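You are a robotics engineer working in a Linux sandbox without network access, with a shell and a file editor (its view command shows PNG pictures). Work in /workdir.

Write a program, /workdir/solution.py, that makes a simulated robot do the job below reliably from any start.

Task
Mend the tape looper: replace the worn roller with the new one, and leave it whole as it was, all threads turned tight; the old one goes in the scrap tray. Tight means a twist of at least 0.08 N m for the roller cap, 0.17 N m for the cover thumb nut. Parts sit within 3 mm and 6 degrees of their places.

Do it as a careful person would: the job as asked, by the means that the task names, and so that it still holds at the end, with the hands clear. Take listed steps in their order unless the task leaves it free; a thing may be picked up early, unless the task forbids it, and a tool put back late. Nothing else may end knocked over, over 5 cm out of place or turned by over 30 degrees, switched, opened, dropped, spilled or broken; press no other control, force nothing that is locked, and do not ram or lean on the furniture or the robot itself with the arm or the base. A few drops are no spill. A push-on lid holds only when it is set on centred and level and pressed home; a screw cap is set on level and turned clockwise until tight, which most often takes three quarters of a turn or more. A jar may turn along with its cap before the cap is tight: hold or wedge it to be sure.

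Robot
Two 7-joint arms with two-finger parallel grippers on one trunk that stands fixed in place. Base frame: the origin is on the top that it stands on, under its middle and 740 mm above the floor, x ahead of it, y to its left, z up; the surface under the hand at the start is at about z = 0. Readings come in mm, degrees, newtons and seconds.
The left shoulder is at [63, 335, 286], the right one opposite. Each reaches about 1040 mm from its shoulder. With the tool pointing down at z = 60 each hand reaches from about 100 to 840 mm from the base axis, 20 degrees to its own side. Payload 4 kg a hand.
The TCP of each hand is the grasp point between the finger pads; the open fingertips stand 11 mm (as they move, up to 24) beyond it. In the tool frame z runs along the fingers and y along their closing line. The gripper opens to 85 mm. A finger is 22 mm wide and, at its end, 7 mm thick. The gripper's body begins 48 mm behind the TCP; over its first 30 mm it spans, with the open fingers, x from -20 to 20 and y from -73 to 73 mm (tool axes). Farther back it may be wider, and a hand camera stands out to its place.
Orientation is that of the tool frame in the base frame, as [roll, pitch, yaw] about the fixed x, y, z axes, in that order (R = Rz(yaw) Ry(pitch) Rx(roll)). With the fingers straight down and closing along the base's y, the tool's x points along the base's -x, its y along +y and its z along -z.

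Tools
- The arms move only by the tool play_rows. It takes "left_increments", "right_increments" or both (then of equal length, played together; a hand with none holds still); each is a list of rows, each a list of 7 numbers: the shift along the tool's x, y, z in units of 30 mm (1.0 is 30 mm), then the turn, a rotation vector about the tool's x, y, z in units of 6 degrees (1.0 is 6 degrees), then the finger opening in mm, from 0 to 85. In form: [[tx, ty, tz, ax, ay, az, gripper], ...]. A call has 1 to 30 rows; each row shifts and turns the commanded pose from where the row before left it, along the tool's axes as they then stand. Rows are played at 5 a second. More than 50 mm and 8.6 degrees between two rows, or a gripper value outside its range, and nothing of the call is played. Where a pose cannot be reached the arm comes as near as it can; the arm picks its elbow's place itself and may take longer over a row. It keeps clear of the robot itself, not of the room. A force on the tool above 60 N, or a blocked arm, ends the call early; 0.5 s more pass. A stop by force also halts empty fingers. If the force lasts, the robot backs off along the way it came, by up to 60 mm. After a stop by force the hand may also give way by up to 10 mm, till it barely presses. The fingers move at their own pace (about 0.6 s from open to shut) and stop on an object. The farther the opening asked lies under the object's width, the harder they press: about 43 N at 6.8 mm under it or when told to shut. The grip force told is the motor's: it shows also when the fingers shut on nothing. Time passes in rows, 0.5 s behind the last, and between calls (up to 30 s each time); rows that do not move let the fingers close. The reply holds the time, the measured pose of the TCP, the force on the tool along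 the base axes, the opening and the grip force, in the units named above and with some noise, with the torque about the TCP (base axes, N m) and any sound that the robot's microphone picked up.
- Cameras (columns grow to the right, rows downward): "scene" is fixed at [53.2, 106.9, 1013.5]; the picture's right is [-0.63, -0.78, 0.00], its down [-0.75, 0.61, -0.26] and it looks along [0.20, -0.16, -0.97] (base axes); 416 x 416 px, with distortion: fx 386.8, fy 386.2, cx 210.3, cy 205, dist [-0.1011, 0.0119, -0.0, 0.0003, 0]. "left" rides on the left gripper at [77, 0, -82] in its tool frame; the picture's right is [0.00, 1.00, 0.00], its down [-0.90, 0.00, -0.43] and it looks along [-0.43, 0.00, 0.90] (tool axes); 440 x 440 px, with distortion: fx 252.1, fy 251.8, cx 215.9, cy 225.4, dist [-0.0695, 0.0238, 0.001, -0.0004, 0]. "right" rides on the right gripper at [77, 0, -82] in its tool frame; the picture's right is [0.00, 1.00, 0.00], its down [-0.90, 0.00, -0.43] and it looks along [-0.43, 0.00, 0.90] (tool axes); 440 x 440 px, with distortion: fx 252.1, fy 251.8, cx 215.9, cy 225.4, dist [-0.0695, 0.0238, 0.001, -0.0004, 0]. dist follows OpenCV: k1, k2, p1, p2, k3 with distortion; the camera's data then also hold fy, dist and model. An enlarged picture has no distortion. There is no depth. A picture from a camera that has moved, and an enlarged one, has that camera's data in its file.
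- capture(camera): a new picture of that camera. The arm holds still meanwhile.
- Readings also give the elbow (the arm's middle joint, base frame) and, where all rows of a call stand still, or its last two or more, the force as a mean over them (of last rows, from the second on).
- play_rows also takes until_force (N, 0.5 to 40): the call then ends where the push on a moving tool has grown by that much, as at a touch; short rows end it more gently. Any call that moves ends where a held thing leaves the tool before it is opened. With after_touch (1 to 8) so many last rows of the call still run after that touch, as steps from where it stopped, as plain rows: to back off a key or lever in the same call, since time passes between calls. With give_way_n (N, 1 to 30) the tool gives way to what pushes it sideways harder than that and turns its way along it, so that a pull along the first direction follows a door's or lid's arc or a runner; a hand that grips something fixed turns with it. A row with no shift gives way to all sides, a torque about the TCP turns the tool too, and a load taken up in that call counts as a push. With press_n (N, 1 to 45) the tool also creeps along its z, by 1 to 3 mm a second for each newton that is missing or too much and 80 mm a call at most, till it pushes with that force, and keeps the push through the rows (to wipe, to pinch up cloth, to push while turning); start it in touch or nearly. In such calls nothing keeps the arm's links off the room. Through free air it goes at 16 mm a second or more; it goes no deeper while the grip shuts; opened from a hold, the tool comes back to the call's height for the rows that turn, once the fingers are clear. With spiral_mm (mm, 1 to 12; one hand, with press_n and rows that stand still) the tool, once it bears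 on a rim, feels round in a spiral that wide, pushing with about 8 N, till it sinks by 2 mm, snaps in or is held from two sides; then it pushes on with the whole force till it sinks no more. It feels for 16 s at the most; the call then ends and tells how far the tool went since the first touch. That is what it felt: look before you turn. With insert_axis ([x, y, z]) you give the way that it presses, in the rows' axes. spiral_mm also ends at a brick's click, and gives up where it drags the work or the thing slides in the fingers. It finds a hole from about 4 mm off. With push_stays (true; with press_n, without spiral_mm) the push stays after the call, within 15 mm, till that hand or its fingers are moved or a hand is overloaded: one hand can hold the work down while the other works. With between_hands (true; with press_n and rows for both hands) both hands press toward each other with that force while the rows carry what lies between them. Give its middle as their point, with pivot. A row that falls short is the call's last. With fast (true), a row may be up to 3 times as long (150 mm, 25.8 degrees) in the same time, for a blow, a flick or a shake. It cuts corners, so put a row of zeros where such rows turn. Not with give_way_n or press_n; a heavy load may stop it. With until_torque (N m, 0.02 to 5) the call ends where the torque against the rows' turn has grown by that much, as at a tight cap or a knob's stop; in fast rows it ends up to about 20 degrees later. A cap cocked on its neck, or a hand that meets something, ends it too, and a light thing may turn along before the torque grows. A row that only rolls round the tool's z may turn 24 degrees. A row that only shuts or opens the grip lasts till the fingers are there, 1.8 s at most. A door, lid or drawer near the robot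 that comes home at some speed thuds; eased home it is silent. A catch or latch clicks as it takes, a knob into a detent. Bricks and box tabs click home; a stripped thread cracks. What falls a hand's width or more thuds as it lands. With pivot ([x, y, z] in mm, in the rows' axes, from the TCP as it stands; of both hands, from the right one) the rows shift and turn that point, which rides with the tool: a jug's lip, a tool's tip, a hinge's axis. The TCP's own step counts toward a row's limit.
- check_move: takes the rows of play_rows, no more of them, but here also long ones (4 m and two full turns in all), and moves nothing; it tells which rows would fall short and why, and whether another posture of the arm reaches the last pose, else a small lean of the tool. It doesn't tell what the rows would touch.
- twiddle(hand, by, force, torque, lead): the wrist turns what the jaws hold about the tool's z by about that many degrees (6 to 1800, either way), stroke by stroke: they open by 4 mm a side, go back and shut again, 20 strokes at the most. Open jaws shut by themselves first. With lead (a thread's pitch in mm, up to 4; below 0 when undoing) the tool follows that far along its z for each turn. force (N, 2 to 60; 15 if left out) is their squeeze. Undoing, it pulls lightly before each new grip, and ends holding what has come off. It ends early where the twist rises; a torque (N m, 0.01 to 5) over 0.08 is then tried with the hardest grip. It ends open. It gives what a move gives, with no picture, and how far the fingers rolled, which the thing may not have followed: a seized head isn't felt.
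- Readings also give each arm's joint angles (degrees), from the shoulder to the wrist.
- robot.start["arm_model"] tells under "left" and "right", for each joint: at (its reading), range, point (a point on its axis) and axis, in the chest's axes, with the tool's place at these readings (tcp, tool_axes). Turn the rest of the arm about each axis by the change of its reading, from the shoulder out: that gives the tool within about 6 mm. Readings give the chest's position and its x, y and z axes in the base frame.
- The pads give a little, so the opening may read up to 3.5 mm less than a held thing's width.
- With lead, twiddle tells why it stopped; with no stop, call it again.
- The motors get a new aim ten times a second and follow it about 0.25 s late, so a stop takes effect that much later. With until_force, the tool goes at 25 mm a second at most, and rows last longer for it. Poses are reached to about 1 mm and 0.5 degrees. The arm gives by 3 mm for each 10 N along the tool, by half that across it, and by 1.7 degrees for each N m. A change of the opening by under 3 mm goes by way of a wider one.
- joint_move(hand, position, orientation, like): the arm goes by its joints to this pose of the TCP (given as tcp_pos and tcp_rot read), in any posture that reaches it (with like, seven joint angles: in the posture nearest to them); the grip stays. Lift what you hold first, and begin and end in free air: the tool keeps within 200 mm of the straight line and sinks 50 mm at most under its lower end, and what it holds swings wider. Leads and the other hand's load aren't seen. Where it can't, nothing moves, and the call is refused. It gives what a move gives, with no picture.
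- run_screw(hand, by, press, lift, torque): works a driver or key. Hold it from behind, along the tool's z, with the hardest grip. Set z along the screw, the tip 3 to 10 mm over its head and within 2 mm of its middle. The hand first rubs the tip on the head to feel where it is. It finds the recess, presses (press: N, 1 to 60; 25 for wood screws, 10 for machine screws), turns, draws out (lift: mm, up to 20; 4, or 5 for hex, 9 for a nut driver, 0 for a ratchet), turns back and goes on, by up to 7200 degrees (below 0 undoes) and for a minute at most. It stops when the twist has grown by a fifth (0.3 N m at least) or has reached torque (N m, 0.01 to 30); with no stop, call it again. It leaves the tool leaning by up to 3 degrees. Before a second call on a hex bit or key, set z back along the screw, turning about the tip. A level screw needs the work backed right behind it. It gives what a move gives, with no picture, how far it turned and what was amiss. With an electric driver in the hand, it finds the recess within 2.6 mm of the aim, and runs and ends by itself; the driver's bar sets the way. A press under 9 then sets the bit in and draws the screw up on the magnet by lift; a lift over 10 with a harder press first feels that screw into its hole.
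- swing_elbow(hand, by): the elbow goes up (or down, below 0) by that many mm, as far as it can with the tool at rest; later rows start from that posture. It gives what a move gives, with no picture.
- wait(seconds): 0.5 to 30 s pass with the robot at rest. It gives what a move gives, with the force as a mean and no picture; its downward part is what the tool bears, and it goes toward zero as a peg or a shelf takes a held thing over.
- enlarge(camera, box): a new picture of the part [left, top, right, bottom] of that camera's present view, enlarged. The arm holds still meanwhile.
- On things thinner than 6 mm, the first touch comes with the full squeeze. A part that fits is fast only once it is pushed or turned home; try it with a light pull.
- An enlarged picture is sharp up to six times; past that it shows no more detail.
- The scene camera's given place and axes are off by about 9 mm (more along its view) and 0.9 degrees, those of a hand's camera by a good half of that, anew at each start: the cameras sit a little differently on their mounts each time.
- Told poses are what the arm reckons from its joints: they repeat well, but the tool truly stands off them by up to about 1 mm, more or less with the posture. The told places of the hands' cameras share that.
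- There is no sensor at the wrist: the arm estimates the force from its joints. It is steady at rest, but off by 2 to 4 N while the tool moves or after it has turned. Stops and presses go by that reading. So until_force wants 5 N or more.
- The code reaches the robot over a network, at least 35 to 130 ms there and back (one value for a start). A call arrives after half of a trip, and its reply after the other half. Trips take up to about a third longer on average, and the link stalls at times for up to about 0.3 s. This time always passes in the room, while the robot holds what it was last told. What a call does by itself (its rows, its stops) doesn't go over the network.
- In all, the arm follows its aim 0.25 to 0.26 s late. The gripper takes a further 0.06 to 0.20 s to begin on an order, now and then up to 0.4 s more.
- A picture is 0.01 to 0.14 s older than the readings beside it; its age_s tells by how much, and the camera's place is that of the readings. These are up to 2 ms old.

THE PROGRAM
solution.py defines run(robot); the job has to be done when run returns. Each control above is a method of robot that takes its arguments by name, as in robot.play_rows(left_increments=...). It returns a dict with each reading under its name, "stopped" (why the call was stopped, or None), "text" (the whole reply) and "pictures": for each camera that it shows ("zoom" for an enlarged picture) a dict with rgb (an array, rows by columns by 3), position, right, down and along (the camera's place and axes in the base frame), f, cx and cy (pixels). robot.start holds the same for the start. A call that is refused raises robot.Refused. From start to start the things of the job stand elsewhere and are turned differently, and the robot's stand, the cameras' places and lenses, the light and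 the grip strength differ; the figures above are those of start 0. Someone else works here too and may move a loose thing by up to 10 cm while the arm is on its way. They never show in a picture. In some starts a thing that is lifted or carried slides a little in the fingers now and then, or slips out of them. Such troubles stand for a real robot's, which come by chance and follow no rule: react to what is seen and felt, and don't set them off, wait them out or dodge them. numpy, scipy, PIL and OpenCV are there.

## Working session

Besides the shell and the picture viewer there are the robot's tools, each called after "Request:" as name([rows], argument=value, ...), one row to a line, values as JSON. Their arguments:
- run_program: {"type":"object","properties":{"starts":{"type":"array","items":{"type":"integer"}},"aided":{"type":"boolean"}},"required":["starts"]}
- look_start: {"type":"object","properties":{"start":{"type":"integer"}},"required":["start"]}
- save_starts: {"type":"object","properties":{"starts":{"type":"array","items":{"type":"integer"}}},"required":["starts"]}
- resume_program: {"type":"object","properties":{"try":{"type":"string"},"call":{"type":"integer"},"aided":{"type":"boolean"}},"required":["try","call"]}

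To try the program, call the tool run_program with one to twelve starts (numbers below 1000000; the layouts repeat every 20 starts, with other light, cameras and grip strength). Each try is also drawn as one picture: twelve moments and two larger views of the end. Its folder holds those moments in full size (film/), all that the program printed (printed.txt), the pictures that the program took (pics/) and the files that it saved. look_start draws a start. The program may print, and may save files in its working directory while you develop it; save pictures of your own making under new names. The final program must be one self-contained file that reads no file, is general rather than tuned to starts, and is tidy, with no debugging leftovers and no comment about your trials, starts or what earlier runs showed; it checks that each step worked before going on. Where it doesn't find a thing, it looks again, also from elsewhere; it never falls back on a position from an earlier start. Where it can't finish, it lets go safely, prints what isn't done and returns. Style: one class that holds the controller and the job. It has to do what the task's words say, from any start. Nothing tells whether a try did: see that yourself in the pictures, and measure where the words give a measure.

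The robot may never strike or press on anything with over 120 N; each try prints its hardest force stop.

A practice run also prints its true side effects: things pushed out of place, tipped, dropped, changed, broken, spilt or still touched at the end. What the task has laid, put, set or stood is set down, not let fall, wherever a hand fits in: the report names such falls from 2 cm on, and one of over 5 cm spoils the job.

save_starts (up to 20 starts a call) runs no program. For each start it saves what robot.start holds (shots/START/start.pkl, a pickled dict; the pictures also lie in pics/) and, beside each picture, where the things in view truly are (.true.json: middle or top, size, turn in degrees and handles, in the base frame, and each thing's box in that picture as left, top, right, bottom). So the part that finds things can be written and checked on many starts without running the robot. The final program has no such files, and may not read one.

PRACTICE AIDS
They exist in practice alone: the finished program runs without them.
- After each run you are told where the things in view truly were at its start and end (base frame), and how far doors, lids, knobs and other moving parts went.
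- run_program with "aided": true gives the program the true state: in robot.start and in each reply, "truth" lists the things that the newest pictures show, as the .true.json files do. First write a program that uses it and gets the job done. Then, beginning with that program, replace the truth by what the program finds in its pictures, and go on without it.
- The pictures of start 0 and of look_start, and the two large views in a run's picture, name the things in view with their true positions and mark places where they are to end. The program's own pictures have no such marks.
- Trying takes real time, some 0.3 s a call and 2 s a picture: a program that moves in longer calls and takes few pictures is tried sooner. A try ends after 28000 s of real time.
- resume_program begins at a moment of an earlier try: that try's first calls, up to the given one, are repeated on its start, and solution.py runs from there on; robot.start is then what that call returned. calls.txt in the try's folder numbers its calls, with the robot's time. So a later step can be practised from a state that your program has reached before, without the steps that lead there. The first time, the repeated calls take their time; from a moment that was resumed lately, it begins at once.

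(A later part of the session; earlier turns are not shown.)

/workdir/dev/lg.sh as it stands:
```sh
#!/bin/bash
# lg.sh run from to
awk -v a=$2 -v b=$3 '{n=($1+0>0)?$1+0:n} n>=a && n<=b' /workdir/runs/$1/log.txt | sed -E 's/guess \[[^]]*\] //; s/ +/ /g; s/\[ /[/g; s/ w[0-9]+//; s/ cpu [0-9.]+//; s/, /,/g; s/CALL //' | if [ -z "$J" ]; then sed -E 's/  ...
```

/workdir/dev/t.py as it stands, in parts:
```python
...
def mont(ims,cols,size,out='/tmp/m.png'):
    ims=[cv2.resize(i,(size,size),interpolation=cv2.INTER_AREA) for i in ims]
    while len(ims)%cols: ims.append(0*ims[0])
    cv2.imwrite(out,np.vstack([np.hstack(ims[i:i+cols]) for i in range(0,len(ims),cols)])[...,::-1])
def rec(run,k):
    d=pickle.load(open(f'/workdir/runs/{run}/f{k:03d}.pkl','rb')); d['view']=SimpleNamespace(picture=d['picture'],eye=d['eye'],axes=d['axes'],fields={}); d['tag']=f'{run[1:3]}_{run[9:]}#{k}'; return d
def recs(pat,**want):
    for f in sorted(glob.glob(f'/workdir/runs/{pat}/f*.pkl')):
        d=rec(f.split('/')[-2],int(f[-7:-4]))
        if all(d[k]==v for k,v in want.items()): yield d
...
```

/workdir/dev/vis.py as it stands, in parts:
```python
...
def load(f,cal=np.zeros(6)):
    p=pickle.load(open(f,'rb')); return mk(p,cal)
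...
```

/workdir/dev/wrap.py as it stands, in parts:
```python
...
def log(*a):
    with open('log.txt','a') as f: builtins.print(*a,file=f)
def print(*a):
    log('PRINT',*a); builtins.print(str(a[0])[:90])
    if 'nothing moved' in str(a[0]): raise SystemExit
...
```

```bash
cd /workdir && J=1 W=260 dev/lg.sh 011_start8 20 75 | grep -v "FIND" | head -40; python3 - <<'E'
import json,glob
for s in range(20):
    fs=glob.glob(f'/workdir/shots/{s}/pics/*.true.json'); d={}
    for f in fs:
        j=json.load(open(f)); j=j if isinstance(j,list) else j.get('things',j)
        for t in j: d[t['name']]=t
    nr=[t for n,t in d.items() if 'new' in n]; lp=[t for n,t in d.items() if 'looper' in n]
    print(s,[(t.get('centre'),t.get('tilt')) for t in nr],[(t['name'],t.get('centre')) for t in lp][:1])
E
```

```text
20 survey/calibrate/travel/move t 37.2 [271.2 -155.6 167.8 -0.2 -0.1 -219.1] F [-0.9,-2.2,0.6] Tz 0.39 g 85.2 0.1 J [106,40,102,130,-43,67,-19] 
21 TRAY True [403.5 198. 0. -0. 0. 0. ]
CAL {'right': array([2.02,-6.92,-1.58,-0.47,0.07,0.32]),'scene': array([9.84,0.17,-1.44,-0. ,-0.06,-0.27])} mat [341.81 -69.51 0. -0. 0. 0.37] [161.45 394.51]
21 STEP approach new roller t 37.2 looper [270.54 -77.04 0. -0. 0. 0.08]
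22 approach/fingers t 38.9 [271.2 -155.6 167.8 -0.2 -0.1 -219. ] F [-1.2,-1.9,-0.2] Tz 0.35 g 48.0 0.1 J [106,40,102,130,-43,67,-19] 
23 approach/leads/travel/move t 41.9 [300.3 -521. 399.7 -0. -0. -150.1] F [-0.2,0.5,-0.6] Tz 0.27 g 48.0 0.0 J [109,2,153,91,-1,90,74] 
24 SPOTS [183. -159. 17.] [243. -507. 8.] [234. 411. 8.] [243. 366. 8.] [240. -198. 17.] [510. -267. 8.] [510. -30. 8.]
25 EXAM new roller scene [171.73 -158.55 12.48 0.25 -32.05 195. ] 0.90
26 EXAM new roller scene [241.96 -504.27 7.6 0.01 -0.02 -0. ] 0.15
27 EXAM new roller scene [234.76 401.7 7.33 -44.53 0.09 90. ] 0.13
28 EXAM new roller scene [234.41 354.91 7.35 -40.47 4.72 90. ] 0.14
29 EXAM new roller scene [230.96 -188.14 16.71 0.02 0.05 -0. ] 0.30
30 EXAM new roller scene [497.46 -262.51 7.65 -0.02 -0.01 -0. ] 0.11
31 EXAM new roller scene [496.94 -43.68 7.62 0. 0. -0. ] 0.10
32 approach/leads/travel/move t 48.9 [343.2 -269.5 299.8 -0.1 -0.1 -136.9] F [1.4,-1.9,0.9] Tz 0.22 g 48.0 0.1 J [119,8,118,111,-7,73,44] 
33 SPOTS [174. -168. 8.] [219. -174. 66.] [270. -531. 8.] [78. -315. 8.] [60. -318. 8.] [129. -333. 8.] [264. -462. 17.]
34 EXAM new roller right [167.95 -158.06 11.23 -0.08 -31.56 195. ] 0.86
35 EXAM new roller right [233.61 -186.75 72.26 93.72 0.08 270. ] 0.51
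36 EXAM new roller right [265.59 -532.21 13.24 -38.48 -81.51 150. ] 0.51
37 EXAM new roller right [67.54 -318.27 14.58 -86.87 -24.21 105. ] 0.40
38 EXAM new roller right [48.53 -323.52 14.02 -86.98 -24.15 105. ] 0.39
39 EXAM new roller right [117.01 -341.62 12.49 -83.64 -33.91 105. ] 0.44
40 EXAM new roller right [264.79 -477.04 21.63 -44.95 -78.12 150. ] 0.38
42 approach/travel/move t 57.4 [267. -532. 168.5 -0. 0. -205. ] F [-0.1,-0.2,-0.3] Tz 0.28 g 48.0 0.1 J [96,-11,140,127,10,45,12] 
43 approach/travel/move t 59.5 [266.1 -533. 73.3 -0. 0. -205. ] F [0.0,-1.1,-1.8] Tz 0.3 g 48.0 0.0 J [110,-26,153,135,28,25,-5] 
44 EXAM new roller right [265.59 -532.21 13.24 -38.48 -81.51 150. ] 0.00
45 approach/leads/travel/move t 61.5 [266.8 -532.3 167.8 -0.2 -0.1 -205. ] F [0.5,-0.2,0.1] Tz 0.17 g 48.0 0.0 J [95,-11,139,127,10,45,11] 
46 approach/leads/travel/move t 64.9 [341.9 -69.7 299.9 -0.3 0.1 -106.2] F [-1.2,-1.2,-2.4] Tz 0.18 g 48.0 0.1 J [95,20,72,97,-19,78,54] 
47 SPOTS [177. -165. 8.] [234. -216. 17.] [132. -246. 8.] [408. -315. 17.] [93. -324. 8.] [192. -231. 17.] [399. -411. 17.]
48 EXAM new roller right [169.04 -160.06 11.94 -0.17 -31.71 165. ] 0.86
49 EXAM new roller right [234. -216. 16.6 -0. 0. 0. ] 0.00
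50 EXAM new roller right [122.76 -258.53 11.27 -62.55 -65.08 135. ] 0.39
51 EXAM new roller right [406.58 -330.7 21.38 8.47 -89.49 180. ] 0.48
52 EXAM new roller right [101.82 -312.77 12.3 -58.81 -68.33 135. ] 0.42
53 EXAM new roller right [178.91 -226.98 20.43 54.46 71.36 330. ] 0.39
54 EXAM new roller right [390.29 -406.23 17.04 40.36 -11.84 255. ] 0.53
56 approach/travel/move t 74.0 [391.6 -405.7 168.3 -0.2 0.1 -106.2] F [-0.7,-0.5,-1.4] Tz 0.26 g 48.0 0.0 J [35,23,63,119,-26,53,117] 
57 approach/travel/move t 75.4 [391.2 -406. 78.9 -0.2 0.1 -106.2] F [-1.2,-1.4,1.1] Tz 0.19 g 48.0 0.1 J [23,34,50,126,-42,39,130] 
58 EXAM new roller right [401.23 -403.83 16.6 -0. -0. -0. ] 0.06
60 approach/travel/move t 77.3 [391. -405.6 168.6 -0.1 -0.1 -106.2] F [-1.1,-1.6,-0.6] Tz 0.1 g 48.0 0.0 J [35,23,64,120,-26,53,117] 
0 [([243.0, -247.0, 17.0], 0)] [('tape looper', [310.0, 30.0, 61.0])]
1 [([320.0, -253.0, 17.0], 0)] [('tape looper leaflet', [613.0, 30.0, 133.0])]
2 [([194.0, -261.0, 17.0], 0)] [('tape looper leaflet', [613.0, -20.0, 133.0])]
3 [([139.0, -146.0, 17.0], 0)] [('tape looper leaflet', [563.0, 80.0, 133.0])]
4 [([327.0, -201.0, 17.0], 0)] [('tape looper', [260.0, -20.0, 61.0])]
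5 [([299.0, -225.0, 17.0], 0)] [('tape looper leaflet', [563.0, -20.0, 133.0])]
6 [([289.0, -159.0, 17.0], 0)] [('tape looper', [310.0, 80.0, 61.0])]
7 [([189.0, -242.0, 17.0], 0)] [('tape looper leaflet', [570.0, -10.0, 133.0])]
8 [([170.0, -157.0, 15.0], 32)] [('tape looper leaflet', [613.0, -70.0, 133.0])]
9 [([246.0, -297.0, 17.0], 0)] [('tape looper leaflet', [569.0, 22.0, 133.0])]
10 [([274.0, -130.0, 17.0], 0)] [('tape looper leaflet', [570.0, 34.0, 133.0])]
11 [([182.0, -155.0, 17.0], 0)] [('tape looper', [310.0, 30.0, 61.0])]
12 [([281.0, -227.0, 17.0], 0)] [('tape looper leaflet', [563.0, -20.0, 133.0])]
13 [([286.0, -261.0, 17.0], 0)] [('tape looper leaflet', [572.0, -50.0, 133.0])]
14 [([325.0, -204.0, 17.0], 0)] [('tape looper leaflet', [568.0, -13.0, 133.0])]
15 [([221.0, -327.0, 17.0], 0)] [('tape looper', [310.0, -70.0, 61.0])]
16 [([181.0, -91.0, 17.0], 0)] [('tape looper leaflet', [617.0, -37.0, 133.0])]
17 [([263.0, -211.0, 17.0], 0)] [('tape looper leaflet', [563.0, -20.0, 133.0])]
18 [([148.0, -244.0, 17.0], 0)] [('tape looper leaflet', [563.0, -20.0, 133.0])]
19 [([262.0, -230.0, 17.0], 0)] [('tape looper leaflet', [570.0, -6.0, 133.0])]
```

```bash
cd /workdir && cat > dev/joints.py <<'E'
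import re,sys,numpy as np
np.set_printoptions(suppress=True,linewidth=200)
for r in sys.argv[1:]:
    print(r); cur=None; J=[]
    def flush():
        if J: a=np.array(J); print('  %-26s'%cur[:26],' '.join('%4d..%-4d'%(x,y) for x,y in zip(a.min(0),a.max(0))))
    for l in open(f'/workdir/runs/{r}/log.txt'):
        if ' STEP ' in l: flush(); J=[]; cur=l.split('STEP ')[1].split(' t ')[0]
        m=re.search(r' J \[([^]]*)\]',l)
        if m: J.append([int(x) for x in m.group(1).split(',')])
    flush()
E
python3 dev/joints.py 011_start10 011_start2 011_start12; grep -h CHECK runs/011_start{2,12,9,15}/log.txt | cut -c1-260 | awk 'NR%25==1'
```

```text
011_start10
  clear_view                  -14..38     -2..12     -2..24     75..91      0..1      91..93     68..140 
  survey                       16..120    13..53    -87..95     94..123   -46..53     46..80    -74..110 
  approach new roller          87..120     2..42     62..152    91..134   -50..-1     40..91    -23..86  
  take_off right thumb nut      5..118    24..58    -84..91     69..134   -50..52     40..73    -28..94  
  take_off left thumb nut      29..109    31..66    -87..67     52..101   -47..66     50..84    -93..100 
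  take_off cover              -30..61     23..63    -62..-39    53..130    26..52     29..82     -9..41  
  take_off roller cap         -29..113    23..77    -97..74     23..128   -51..70     36..96    -98..86  
  scrap worn roller            18..70     37..78    -71..-54    21..117    41..60     52..98    -19..65  
  fit new roller              -13..57     28..75    -76..-47    22..134    34..63     32..98    -33..64  
  fit roller cap               15..113    28..76    -99..74     20..120   -51..71     40..97   -104..90  
  fit_cover cover             -37..32     30..48    -82..-59    92..130    34..68     44..72    -18..31  
  fit right thumb nut           4..114    19..73   -107..77     68..127   -44..66     38..95   -103..84  
  fit left thumb nut           15..110    22..76   -100..68     52..120   -47..74     49..98    -86..109 
  keep_scrapped worn roller   -21..-21    -2..-2     17..17     91..91      1..1      90..90     68..68  
  withdraw                    -21..-21    -2..-2     17..17     91..91      1..1      90..90     68..68  
011_start2
  clear_view                  -44..-36    -1..32    -80..3      75..91      0..32     83..99     69..147 
  survey                        3..109    12..54    -92..94     99..125   -43..55     46..82    -75..108 
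  approach new roller         107..168   -41..38     94..151    92..134   -43..33     54..91    -38..74  
  take_off right thumb nut    142..176   -74..-24    69..128   124..134    19..74     45..95   -122..70  
  take_off left thumb nut     142..176   -52..-35    88..102   102..131    36..65     58..78    -36..-9  
  withdraw                     75..176   -38..-35    62..94     92..102    34..36     77..105    -9..20  
011_start12
  clear_view                  -35..-23    -2..29    -62..4      68..91      0..25     84..98     68..148 
  survey                        8..121     7..60   -103..100   104..130   -41..60     44..88    -78..104 
  approach new roller         106..166   -34..37     99..150    92..131   -41..36     44..91    -36..74  
  take_off right thumb nut    128..176   -56..-20    75..131   124..134    21..64     35..77   -132..77  
  take_off left thumb nut     129..176   -38..-30    90..120   104..131    32..53     42..77    -22..-8  
  withdraw                     75..176   -38..-32    61..91     92..104    33..34     77..105    -9..20  
92 CHECK take_off/park/best_stance/can_travel right hand would fall short: row 3, 4, 5, 6, 7, 8, 9, 10, 11, 12, 13, 14, 15, 16 (row 3: joint 1 at its end (1 is at the shoulder); short by 3.0 mm and 1.0 degrees; another posture of the arm reaches 
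117 CHECK take_off/park/best_stance/can_travel right hand would fall short: row 4, 5, 6, 7, 8, 9, 10, 11, 12, 13, 14, 15, 16 (row 4: joint 1 at its end (1 is at the shoulder); short by 26.0 mm and 10.0 degrees; another posture of the arm reaches t
142 CHECK take_off/park/best_stance/can_travel right hand would fall short: row 3, 4, 5, 6, 7, 8, 9, 10, 11, 12, 13, 14, 15, 16 (row 3: joint 1 at its end (1 is at the shoulder); short by 8.0 mm and 2.0 degrees; another posture of the arm reaches 
167 CHECK take_off/park/best_stance/can_travel right hand would fall short: row 3, 4, 5, 6, 7, 8, 9, 10, 11, 12, 13, 14, 15, 16 (row 3: joint 1 at its end (1 is at the shoulder); short by 13.0 mm and 5.0 degrees; another posture of the arm reaches
199 CHECK take_off/fetch/approach/grasp_pose/best_stance/can_travel right hand would fall short: row 8, 9, 10, 11, 12, 13, 14, 15, 16 (row 8: joint 1 at its end (1 is at the shoulder); short by 6.0 mm and 2.0 degrees; another posture of the arm reaches the las
233 CHECK take_off/fetch/approach/grasp_pose/best_stance/can_travel right hand would fall short: row 2, 3, 4, 5, 6, 7, 8, 9, 10, 11, 12, 13, 15 (row 2: joint 1 at its end (1 is at the shoulder); short by 10.0 mm and 3.0 degrees; another posture of the arm reac
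266 CHECK take_off/fetch/approach/grasp_pose/best_stance/can_travel right hand would fall short: row 2, 3, 4, 5, 6, 7, 8, 9, 10, 11, 12, 14, 15, 16 (row 2: joint 1 at its end (1 is at the shoulder); short by 10.0 mm and 5.0 degrees; another posture of the arm 
106 CHECK take_off/fetch/approach/grasp_pose/best_stance/can_travel right hand would fall short: row 9, 10, 11, 12, 13, 14, 15, 16 (row 9: joint 1 at its end (1 is at the shoulder); short by 21.0 mm and 0.0 degrees; another posture of the arm reaches the last 
140 CHECK take_off/fetch/approach/grasp_pose/best_stance/can_travel right hand would fall short: row 2, 3, 4, 5, 6, 7, 8, 9, 10, 11, 12, 13, 14, 15 (row 2: joint 1 at its end (1 is at the shoulder); short by 11.0 mm and 6.0 degrees; another posture of the arm 
173 CHECK take_off/fetch/approach/grasp_pose/best_stance/can_travel right hand would fall short: row 2, 3, 4, 5, 6, 7, 8, 9, 10, 11, 12, 14, 15, 16 (row 2: joint 1 at its end (1 is at the shoulder); short by 11.0 mm and 5.0 degrees; another posture of the arm 
110 CHECK take_off/fetch/approach/grasp_pose/best_stance/can_travel right hand would fall short: row 8, 9, 10, 11, 12, 13, 14, 15, 16 (row 8: joint 1 at its end (1 is at the shoulder); short by 17.0 mm and 7.0 degrees; another posture of the arm reaches the la
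144 CHECK take_off/fetch/approach/grasp_pose/best_stance/can_travel right hand would fall short: row 2, 3, 4, 5, 6, 7, 8, 9, 10, 11, 12, 13, 14, 16 (row 2: joint 1 at its end (1 is at the shoulder); short by 11.0 mm and 6.0 degrees; another posture of the arm 
181 CHECK take_off/fetch/approach/grasp_pose/best_stance/can_travel right hand would fall short: row 2, 3, 4, 5, 6, 7, 8, 9, 10, 11, 12, 14, 15 (row 2: joint 1 at its end (1 is at the shoulder); short by 11.0 mm and 1.0 degrees; another posture of the arm reac
109 CHECK take_off/park/best_stance/can_travel right hand would fall short: row 5, 6, 7, 8, 9, 10, 11, 12, 13, 14, 15, 16 (row 5: joint 1 at its end (1 is at the shoulder); short by 6.0 mm and 2.0 degrees; another posture of the arm reaches the la
141 CHECK take_off/fetch/approach/grasp_pose/best_stance/can_travel right hand would fall short: row 11, 12, 13, 14, 15, 16 (row 11: joint 1 at its end (1 is at the shoulder); short by 20.0 mm and 1.0 degrees; another posture of the arm reaches the last pose)
175 CHECK take_off/fetch/approach/grasp_pose/best_stance/can_travel right hand would fall short: row 3, 4, 5, 6, 7, 8, 9, 10, 11, 12, 13, 14, 15, 16 (row 3: joint 1 at its end (1 is at the shoulder); short by 12.0 mm and 4.0 degrees; another posture of the arm
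208 CHECK take_off/fetch/approach/grasp_pose/best_stance/can_travel right hand would fall short: row 2, 3, 4, 5, 6, 7, 8, 9, 10, 11, 12, 14, 15, 16 (row 2: joint 1 at its end (1 is at the shoulder); short by 7.0 mm and 2.0 degrees; another posture of the arm r
```

```bash
cd /workdir && W=200 dev/lg.sh 011_start8 344 375 | grep "FIND\|PRINT" | head -12; python3 - <<'E'
import sys; sys.path.insert(0,'dev')
from t import *
ds=[d for d in recs('011_start8',shape='COVER')]
print([(d['tag'],d['who']) for d in ds][:16])
sel=[ds[0]]+[d for d in ds if d['who']=='spots'][:5]
mont([d['picture']['rgb'] for d in sel],3,440)
print([t for t in sel[1]['truth'] if 'cover' in t['name']])
E
```

```text
PRINT Setback: the cover left the fingers.
350 FIND 197 examine COVER 5 -> [432.48 -337.55 10.82 -0. -0.05 -3.48] score 0.12 
353 FIND 198 spots COVER 135 -> [353.32 -241.88 10.31 3.13 6.82 10.39] score 0.47 
354 FIND 199 examine COVER 5 -> [353.29 -241.59 10.66 3.3 6.88 10.5 ] score 0.45 
358 FIND 200 examine COVER 5 -> [361.78 -250.88 11.05 3.24 6.88 7.27] score 0.25 [(' cover',[367.0,-250.0,61.0],26)]
361 FIND 201 spots COVER 135 -> [380.28 -252.11 10.58 9.45 -6.1 -1.4 ] score 0.59 
362 FIND 202 examine COVER 5 -> [380.25 -252.3 10.6 9.49 -6.14 -1.36] score 0.59 
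366 FIND 203 examine COVER 5 -> [373.08 -245.71 11.57 9.34 -5.93 -1.96] score 0.34 [(' cover',[367.0,-250.0,61.0],26)]
369 FIND 204 spots COVER 135 -> [357.05 -241.1 15.96 0.54 9.87 10.34] score 0.49 
370 FIND 205 examine COVER 5 -> [357.07 -241.18 16.13 0.53 9.89 10.36] score 0.48 
374 FIND 206 examine COVER 5 -> [360.41 -242.91 16.27 0.41 10.03 8.77] score 0.27 [(' cover',[367.0,-250.0,61.0],26)]
[('11_8#196', 'examine'), ('11_8#197', 'examine'), ('11_8#198', 'spots'), ('11_8#199', 'examine'), ('11_8#200', 'examine'), ('11_8#201', 'spots'), ('11_8#202', 'examine'), ('11_8#203', 'examine'), ('11_8#204', 'spots'), ('11_8#205', 'examine'), ('11_8#206', 'examine'), ('11_8#207', 'spots'), ('11_8#208', 'examine'), ('11_8#209', 'examine'), ('11_8#210', 'spots'), ('11_8#211', 'examine')]
[{'name': 'roller cover', 'centre': [367.0, -250.0, 61.0], 'size': [191.0, 64.0, 22.0], 'yaw': -86.0, 'tilt': 26, 'foot_top_z': [9.0, 113.0]}, {'name': 'cover thumb nut', 'centre': [234.0, 141.0, 17.0], 'size': [25.0, 25.0, 16.0], 'yaw': 176.0, 'tilt': 0, 'foot_top_z': [9.0, 25.0]}, {'name': 'cover thumb nut', 'centre': [358.0, -280.0, 17.0], 'size': [25.0, 25.0, 16.0], 'yaw': 125.0, 'tilt': 0, 'foot_top_z': [9.0, 25.0]}]
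```

View /tmp/m.png

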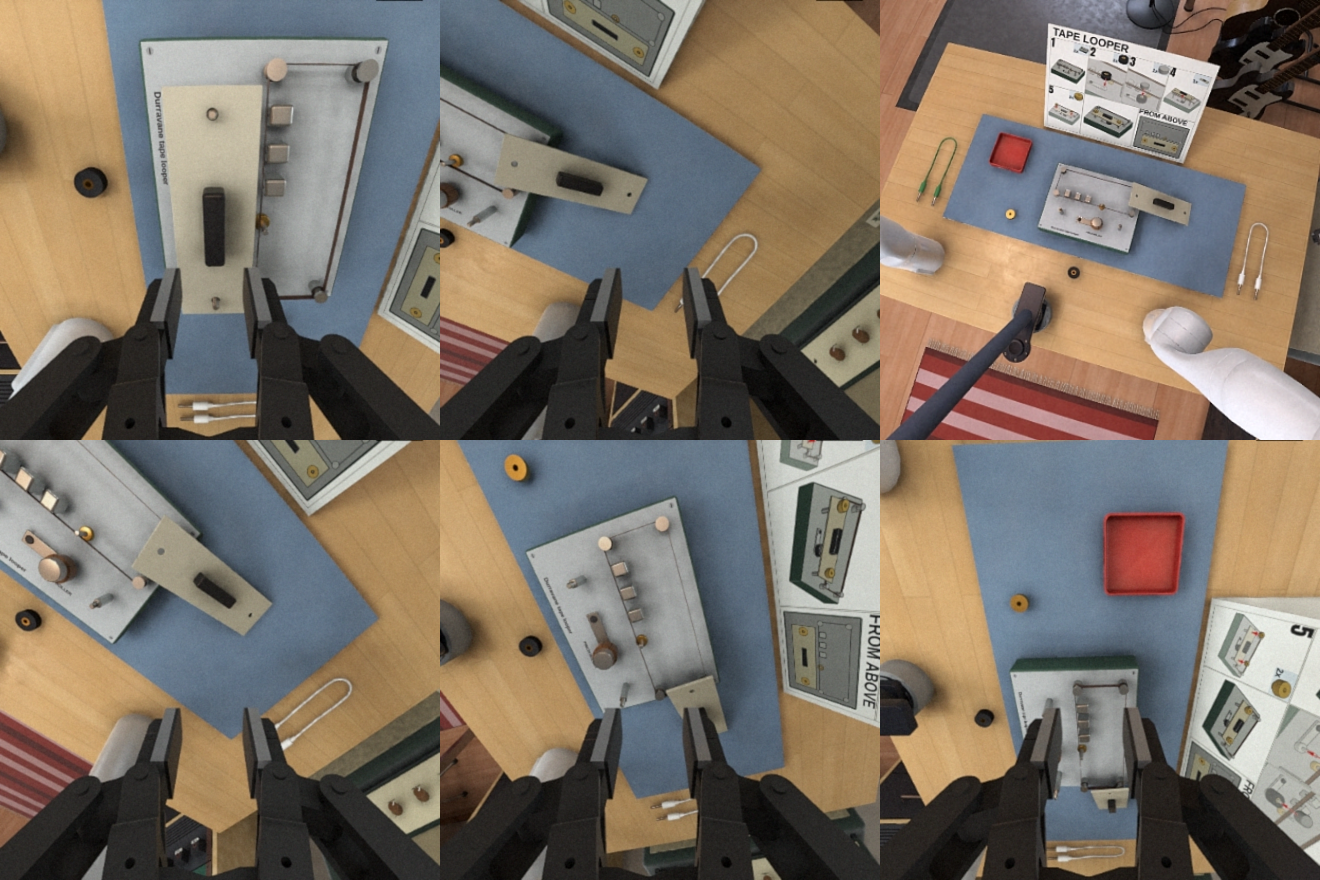

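```bash
cd /workdir && python3 - <<'E'
import sys,re; sys.path.insert(0,'dev')
from t import *
for f in sorted(glob.glob('runs/0[01]*/log.txt')):
    for l in open(f):
        if ' HELD ' in l:
            a,b=[np.array(x.split(),float) for x in re.findall(r'\[([^]]*)\]',l)]
            if len(a)==6 and (np.abs(a-b)[:3].max()>1.2 or np.abs(a-b)[3:5].max()>2): print(f[5:16],l.split('[')[0],(b-a).round(1))
ds=[rec('011_start16',k) for k in (69,88,89,64)]
mont([d['picture']['rgb'] for d in ds],4,380)
E
```

```text
009_start0/ 306 HELD roller cap  [-0.5  0.8  0.9 -1.6  3.9  0. ]
009_start0/ 312 HELD roller cap  [ 0.5 -1.2 -0.   0.3  0.3 -0. ]
009_start1/ 283 HELD roller cap  [-0.6 -0.1  2.1  0.8  4.8  0. ]
009_start3/ 311 HELD roller cap  [ 1.2  0.5 -1.6  1.2 -5.  -0.1]
009_start3/ 317 HELD roller cap  [-1.2 -1.1  0.9 -2.   0.1  0. ]
011_start11 378 HELD cover  [ 0.2 -0.1 -4.7 -0.  -0.1 -0.1]
```

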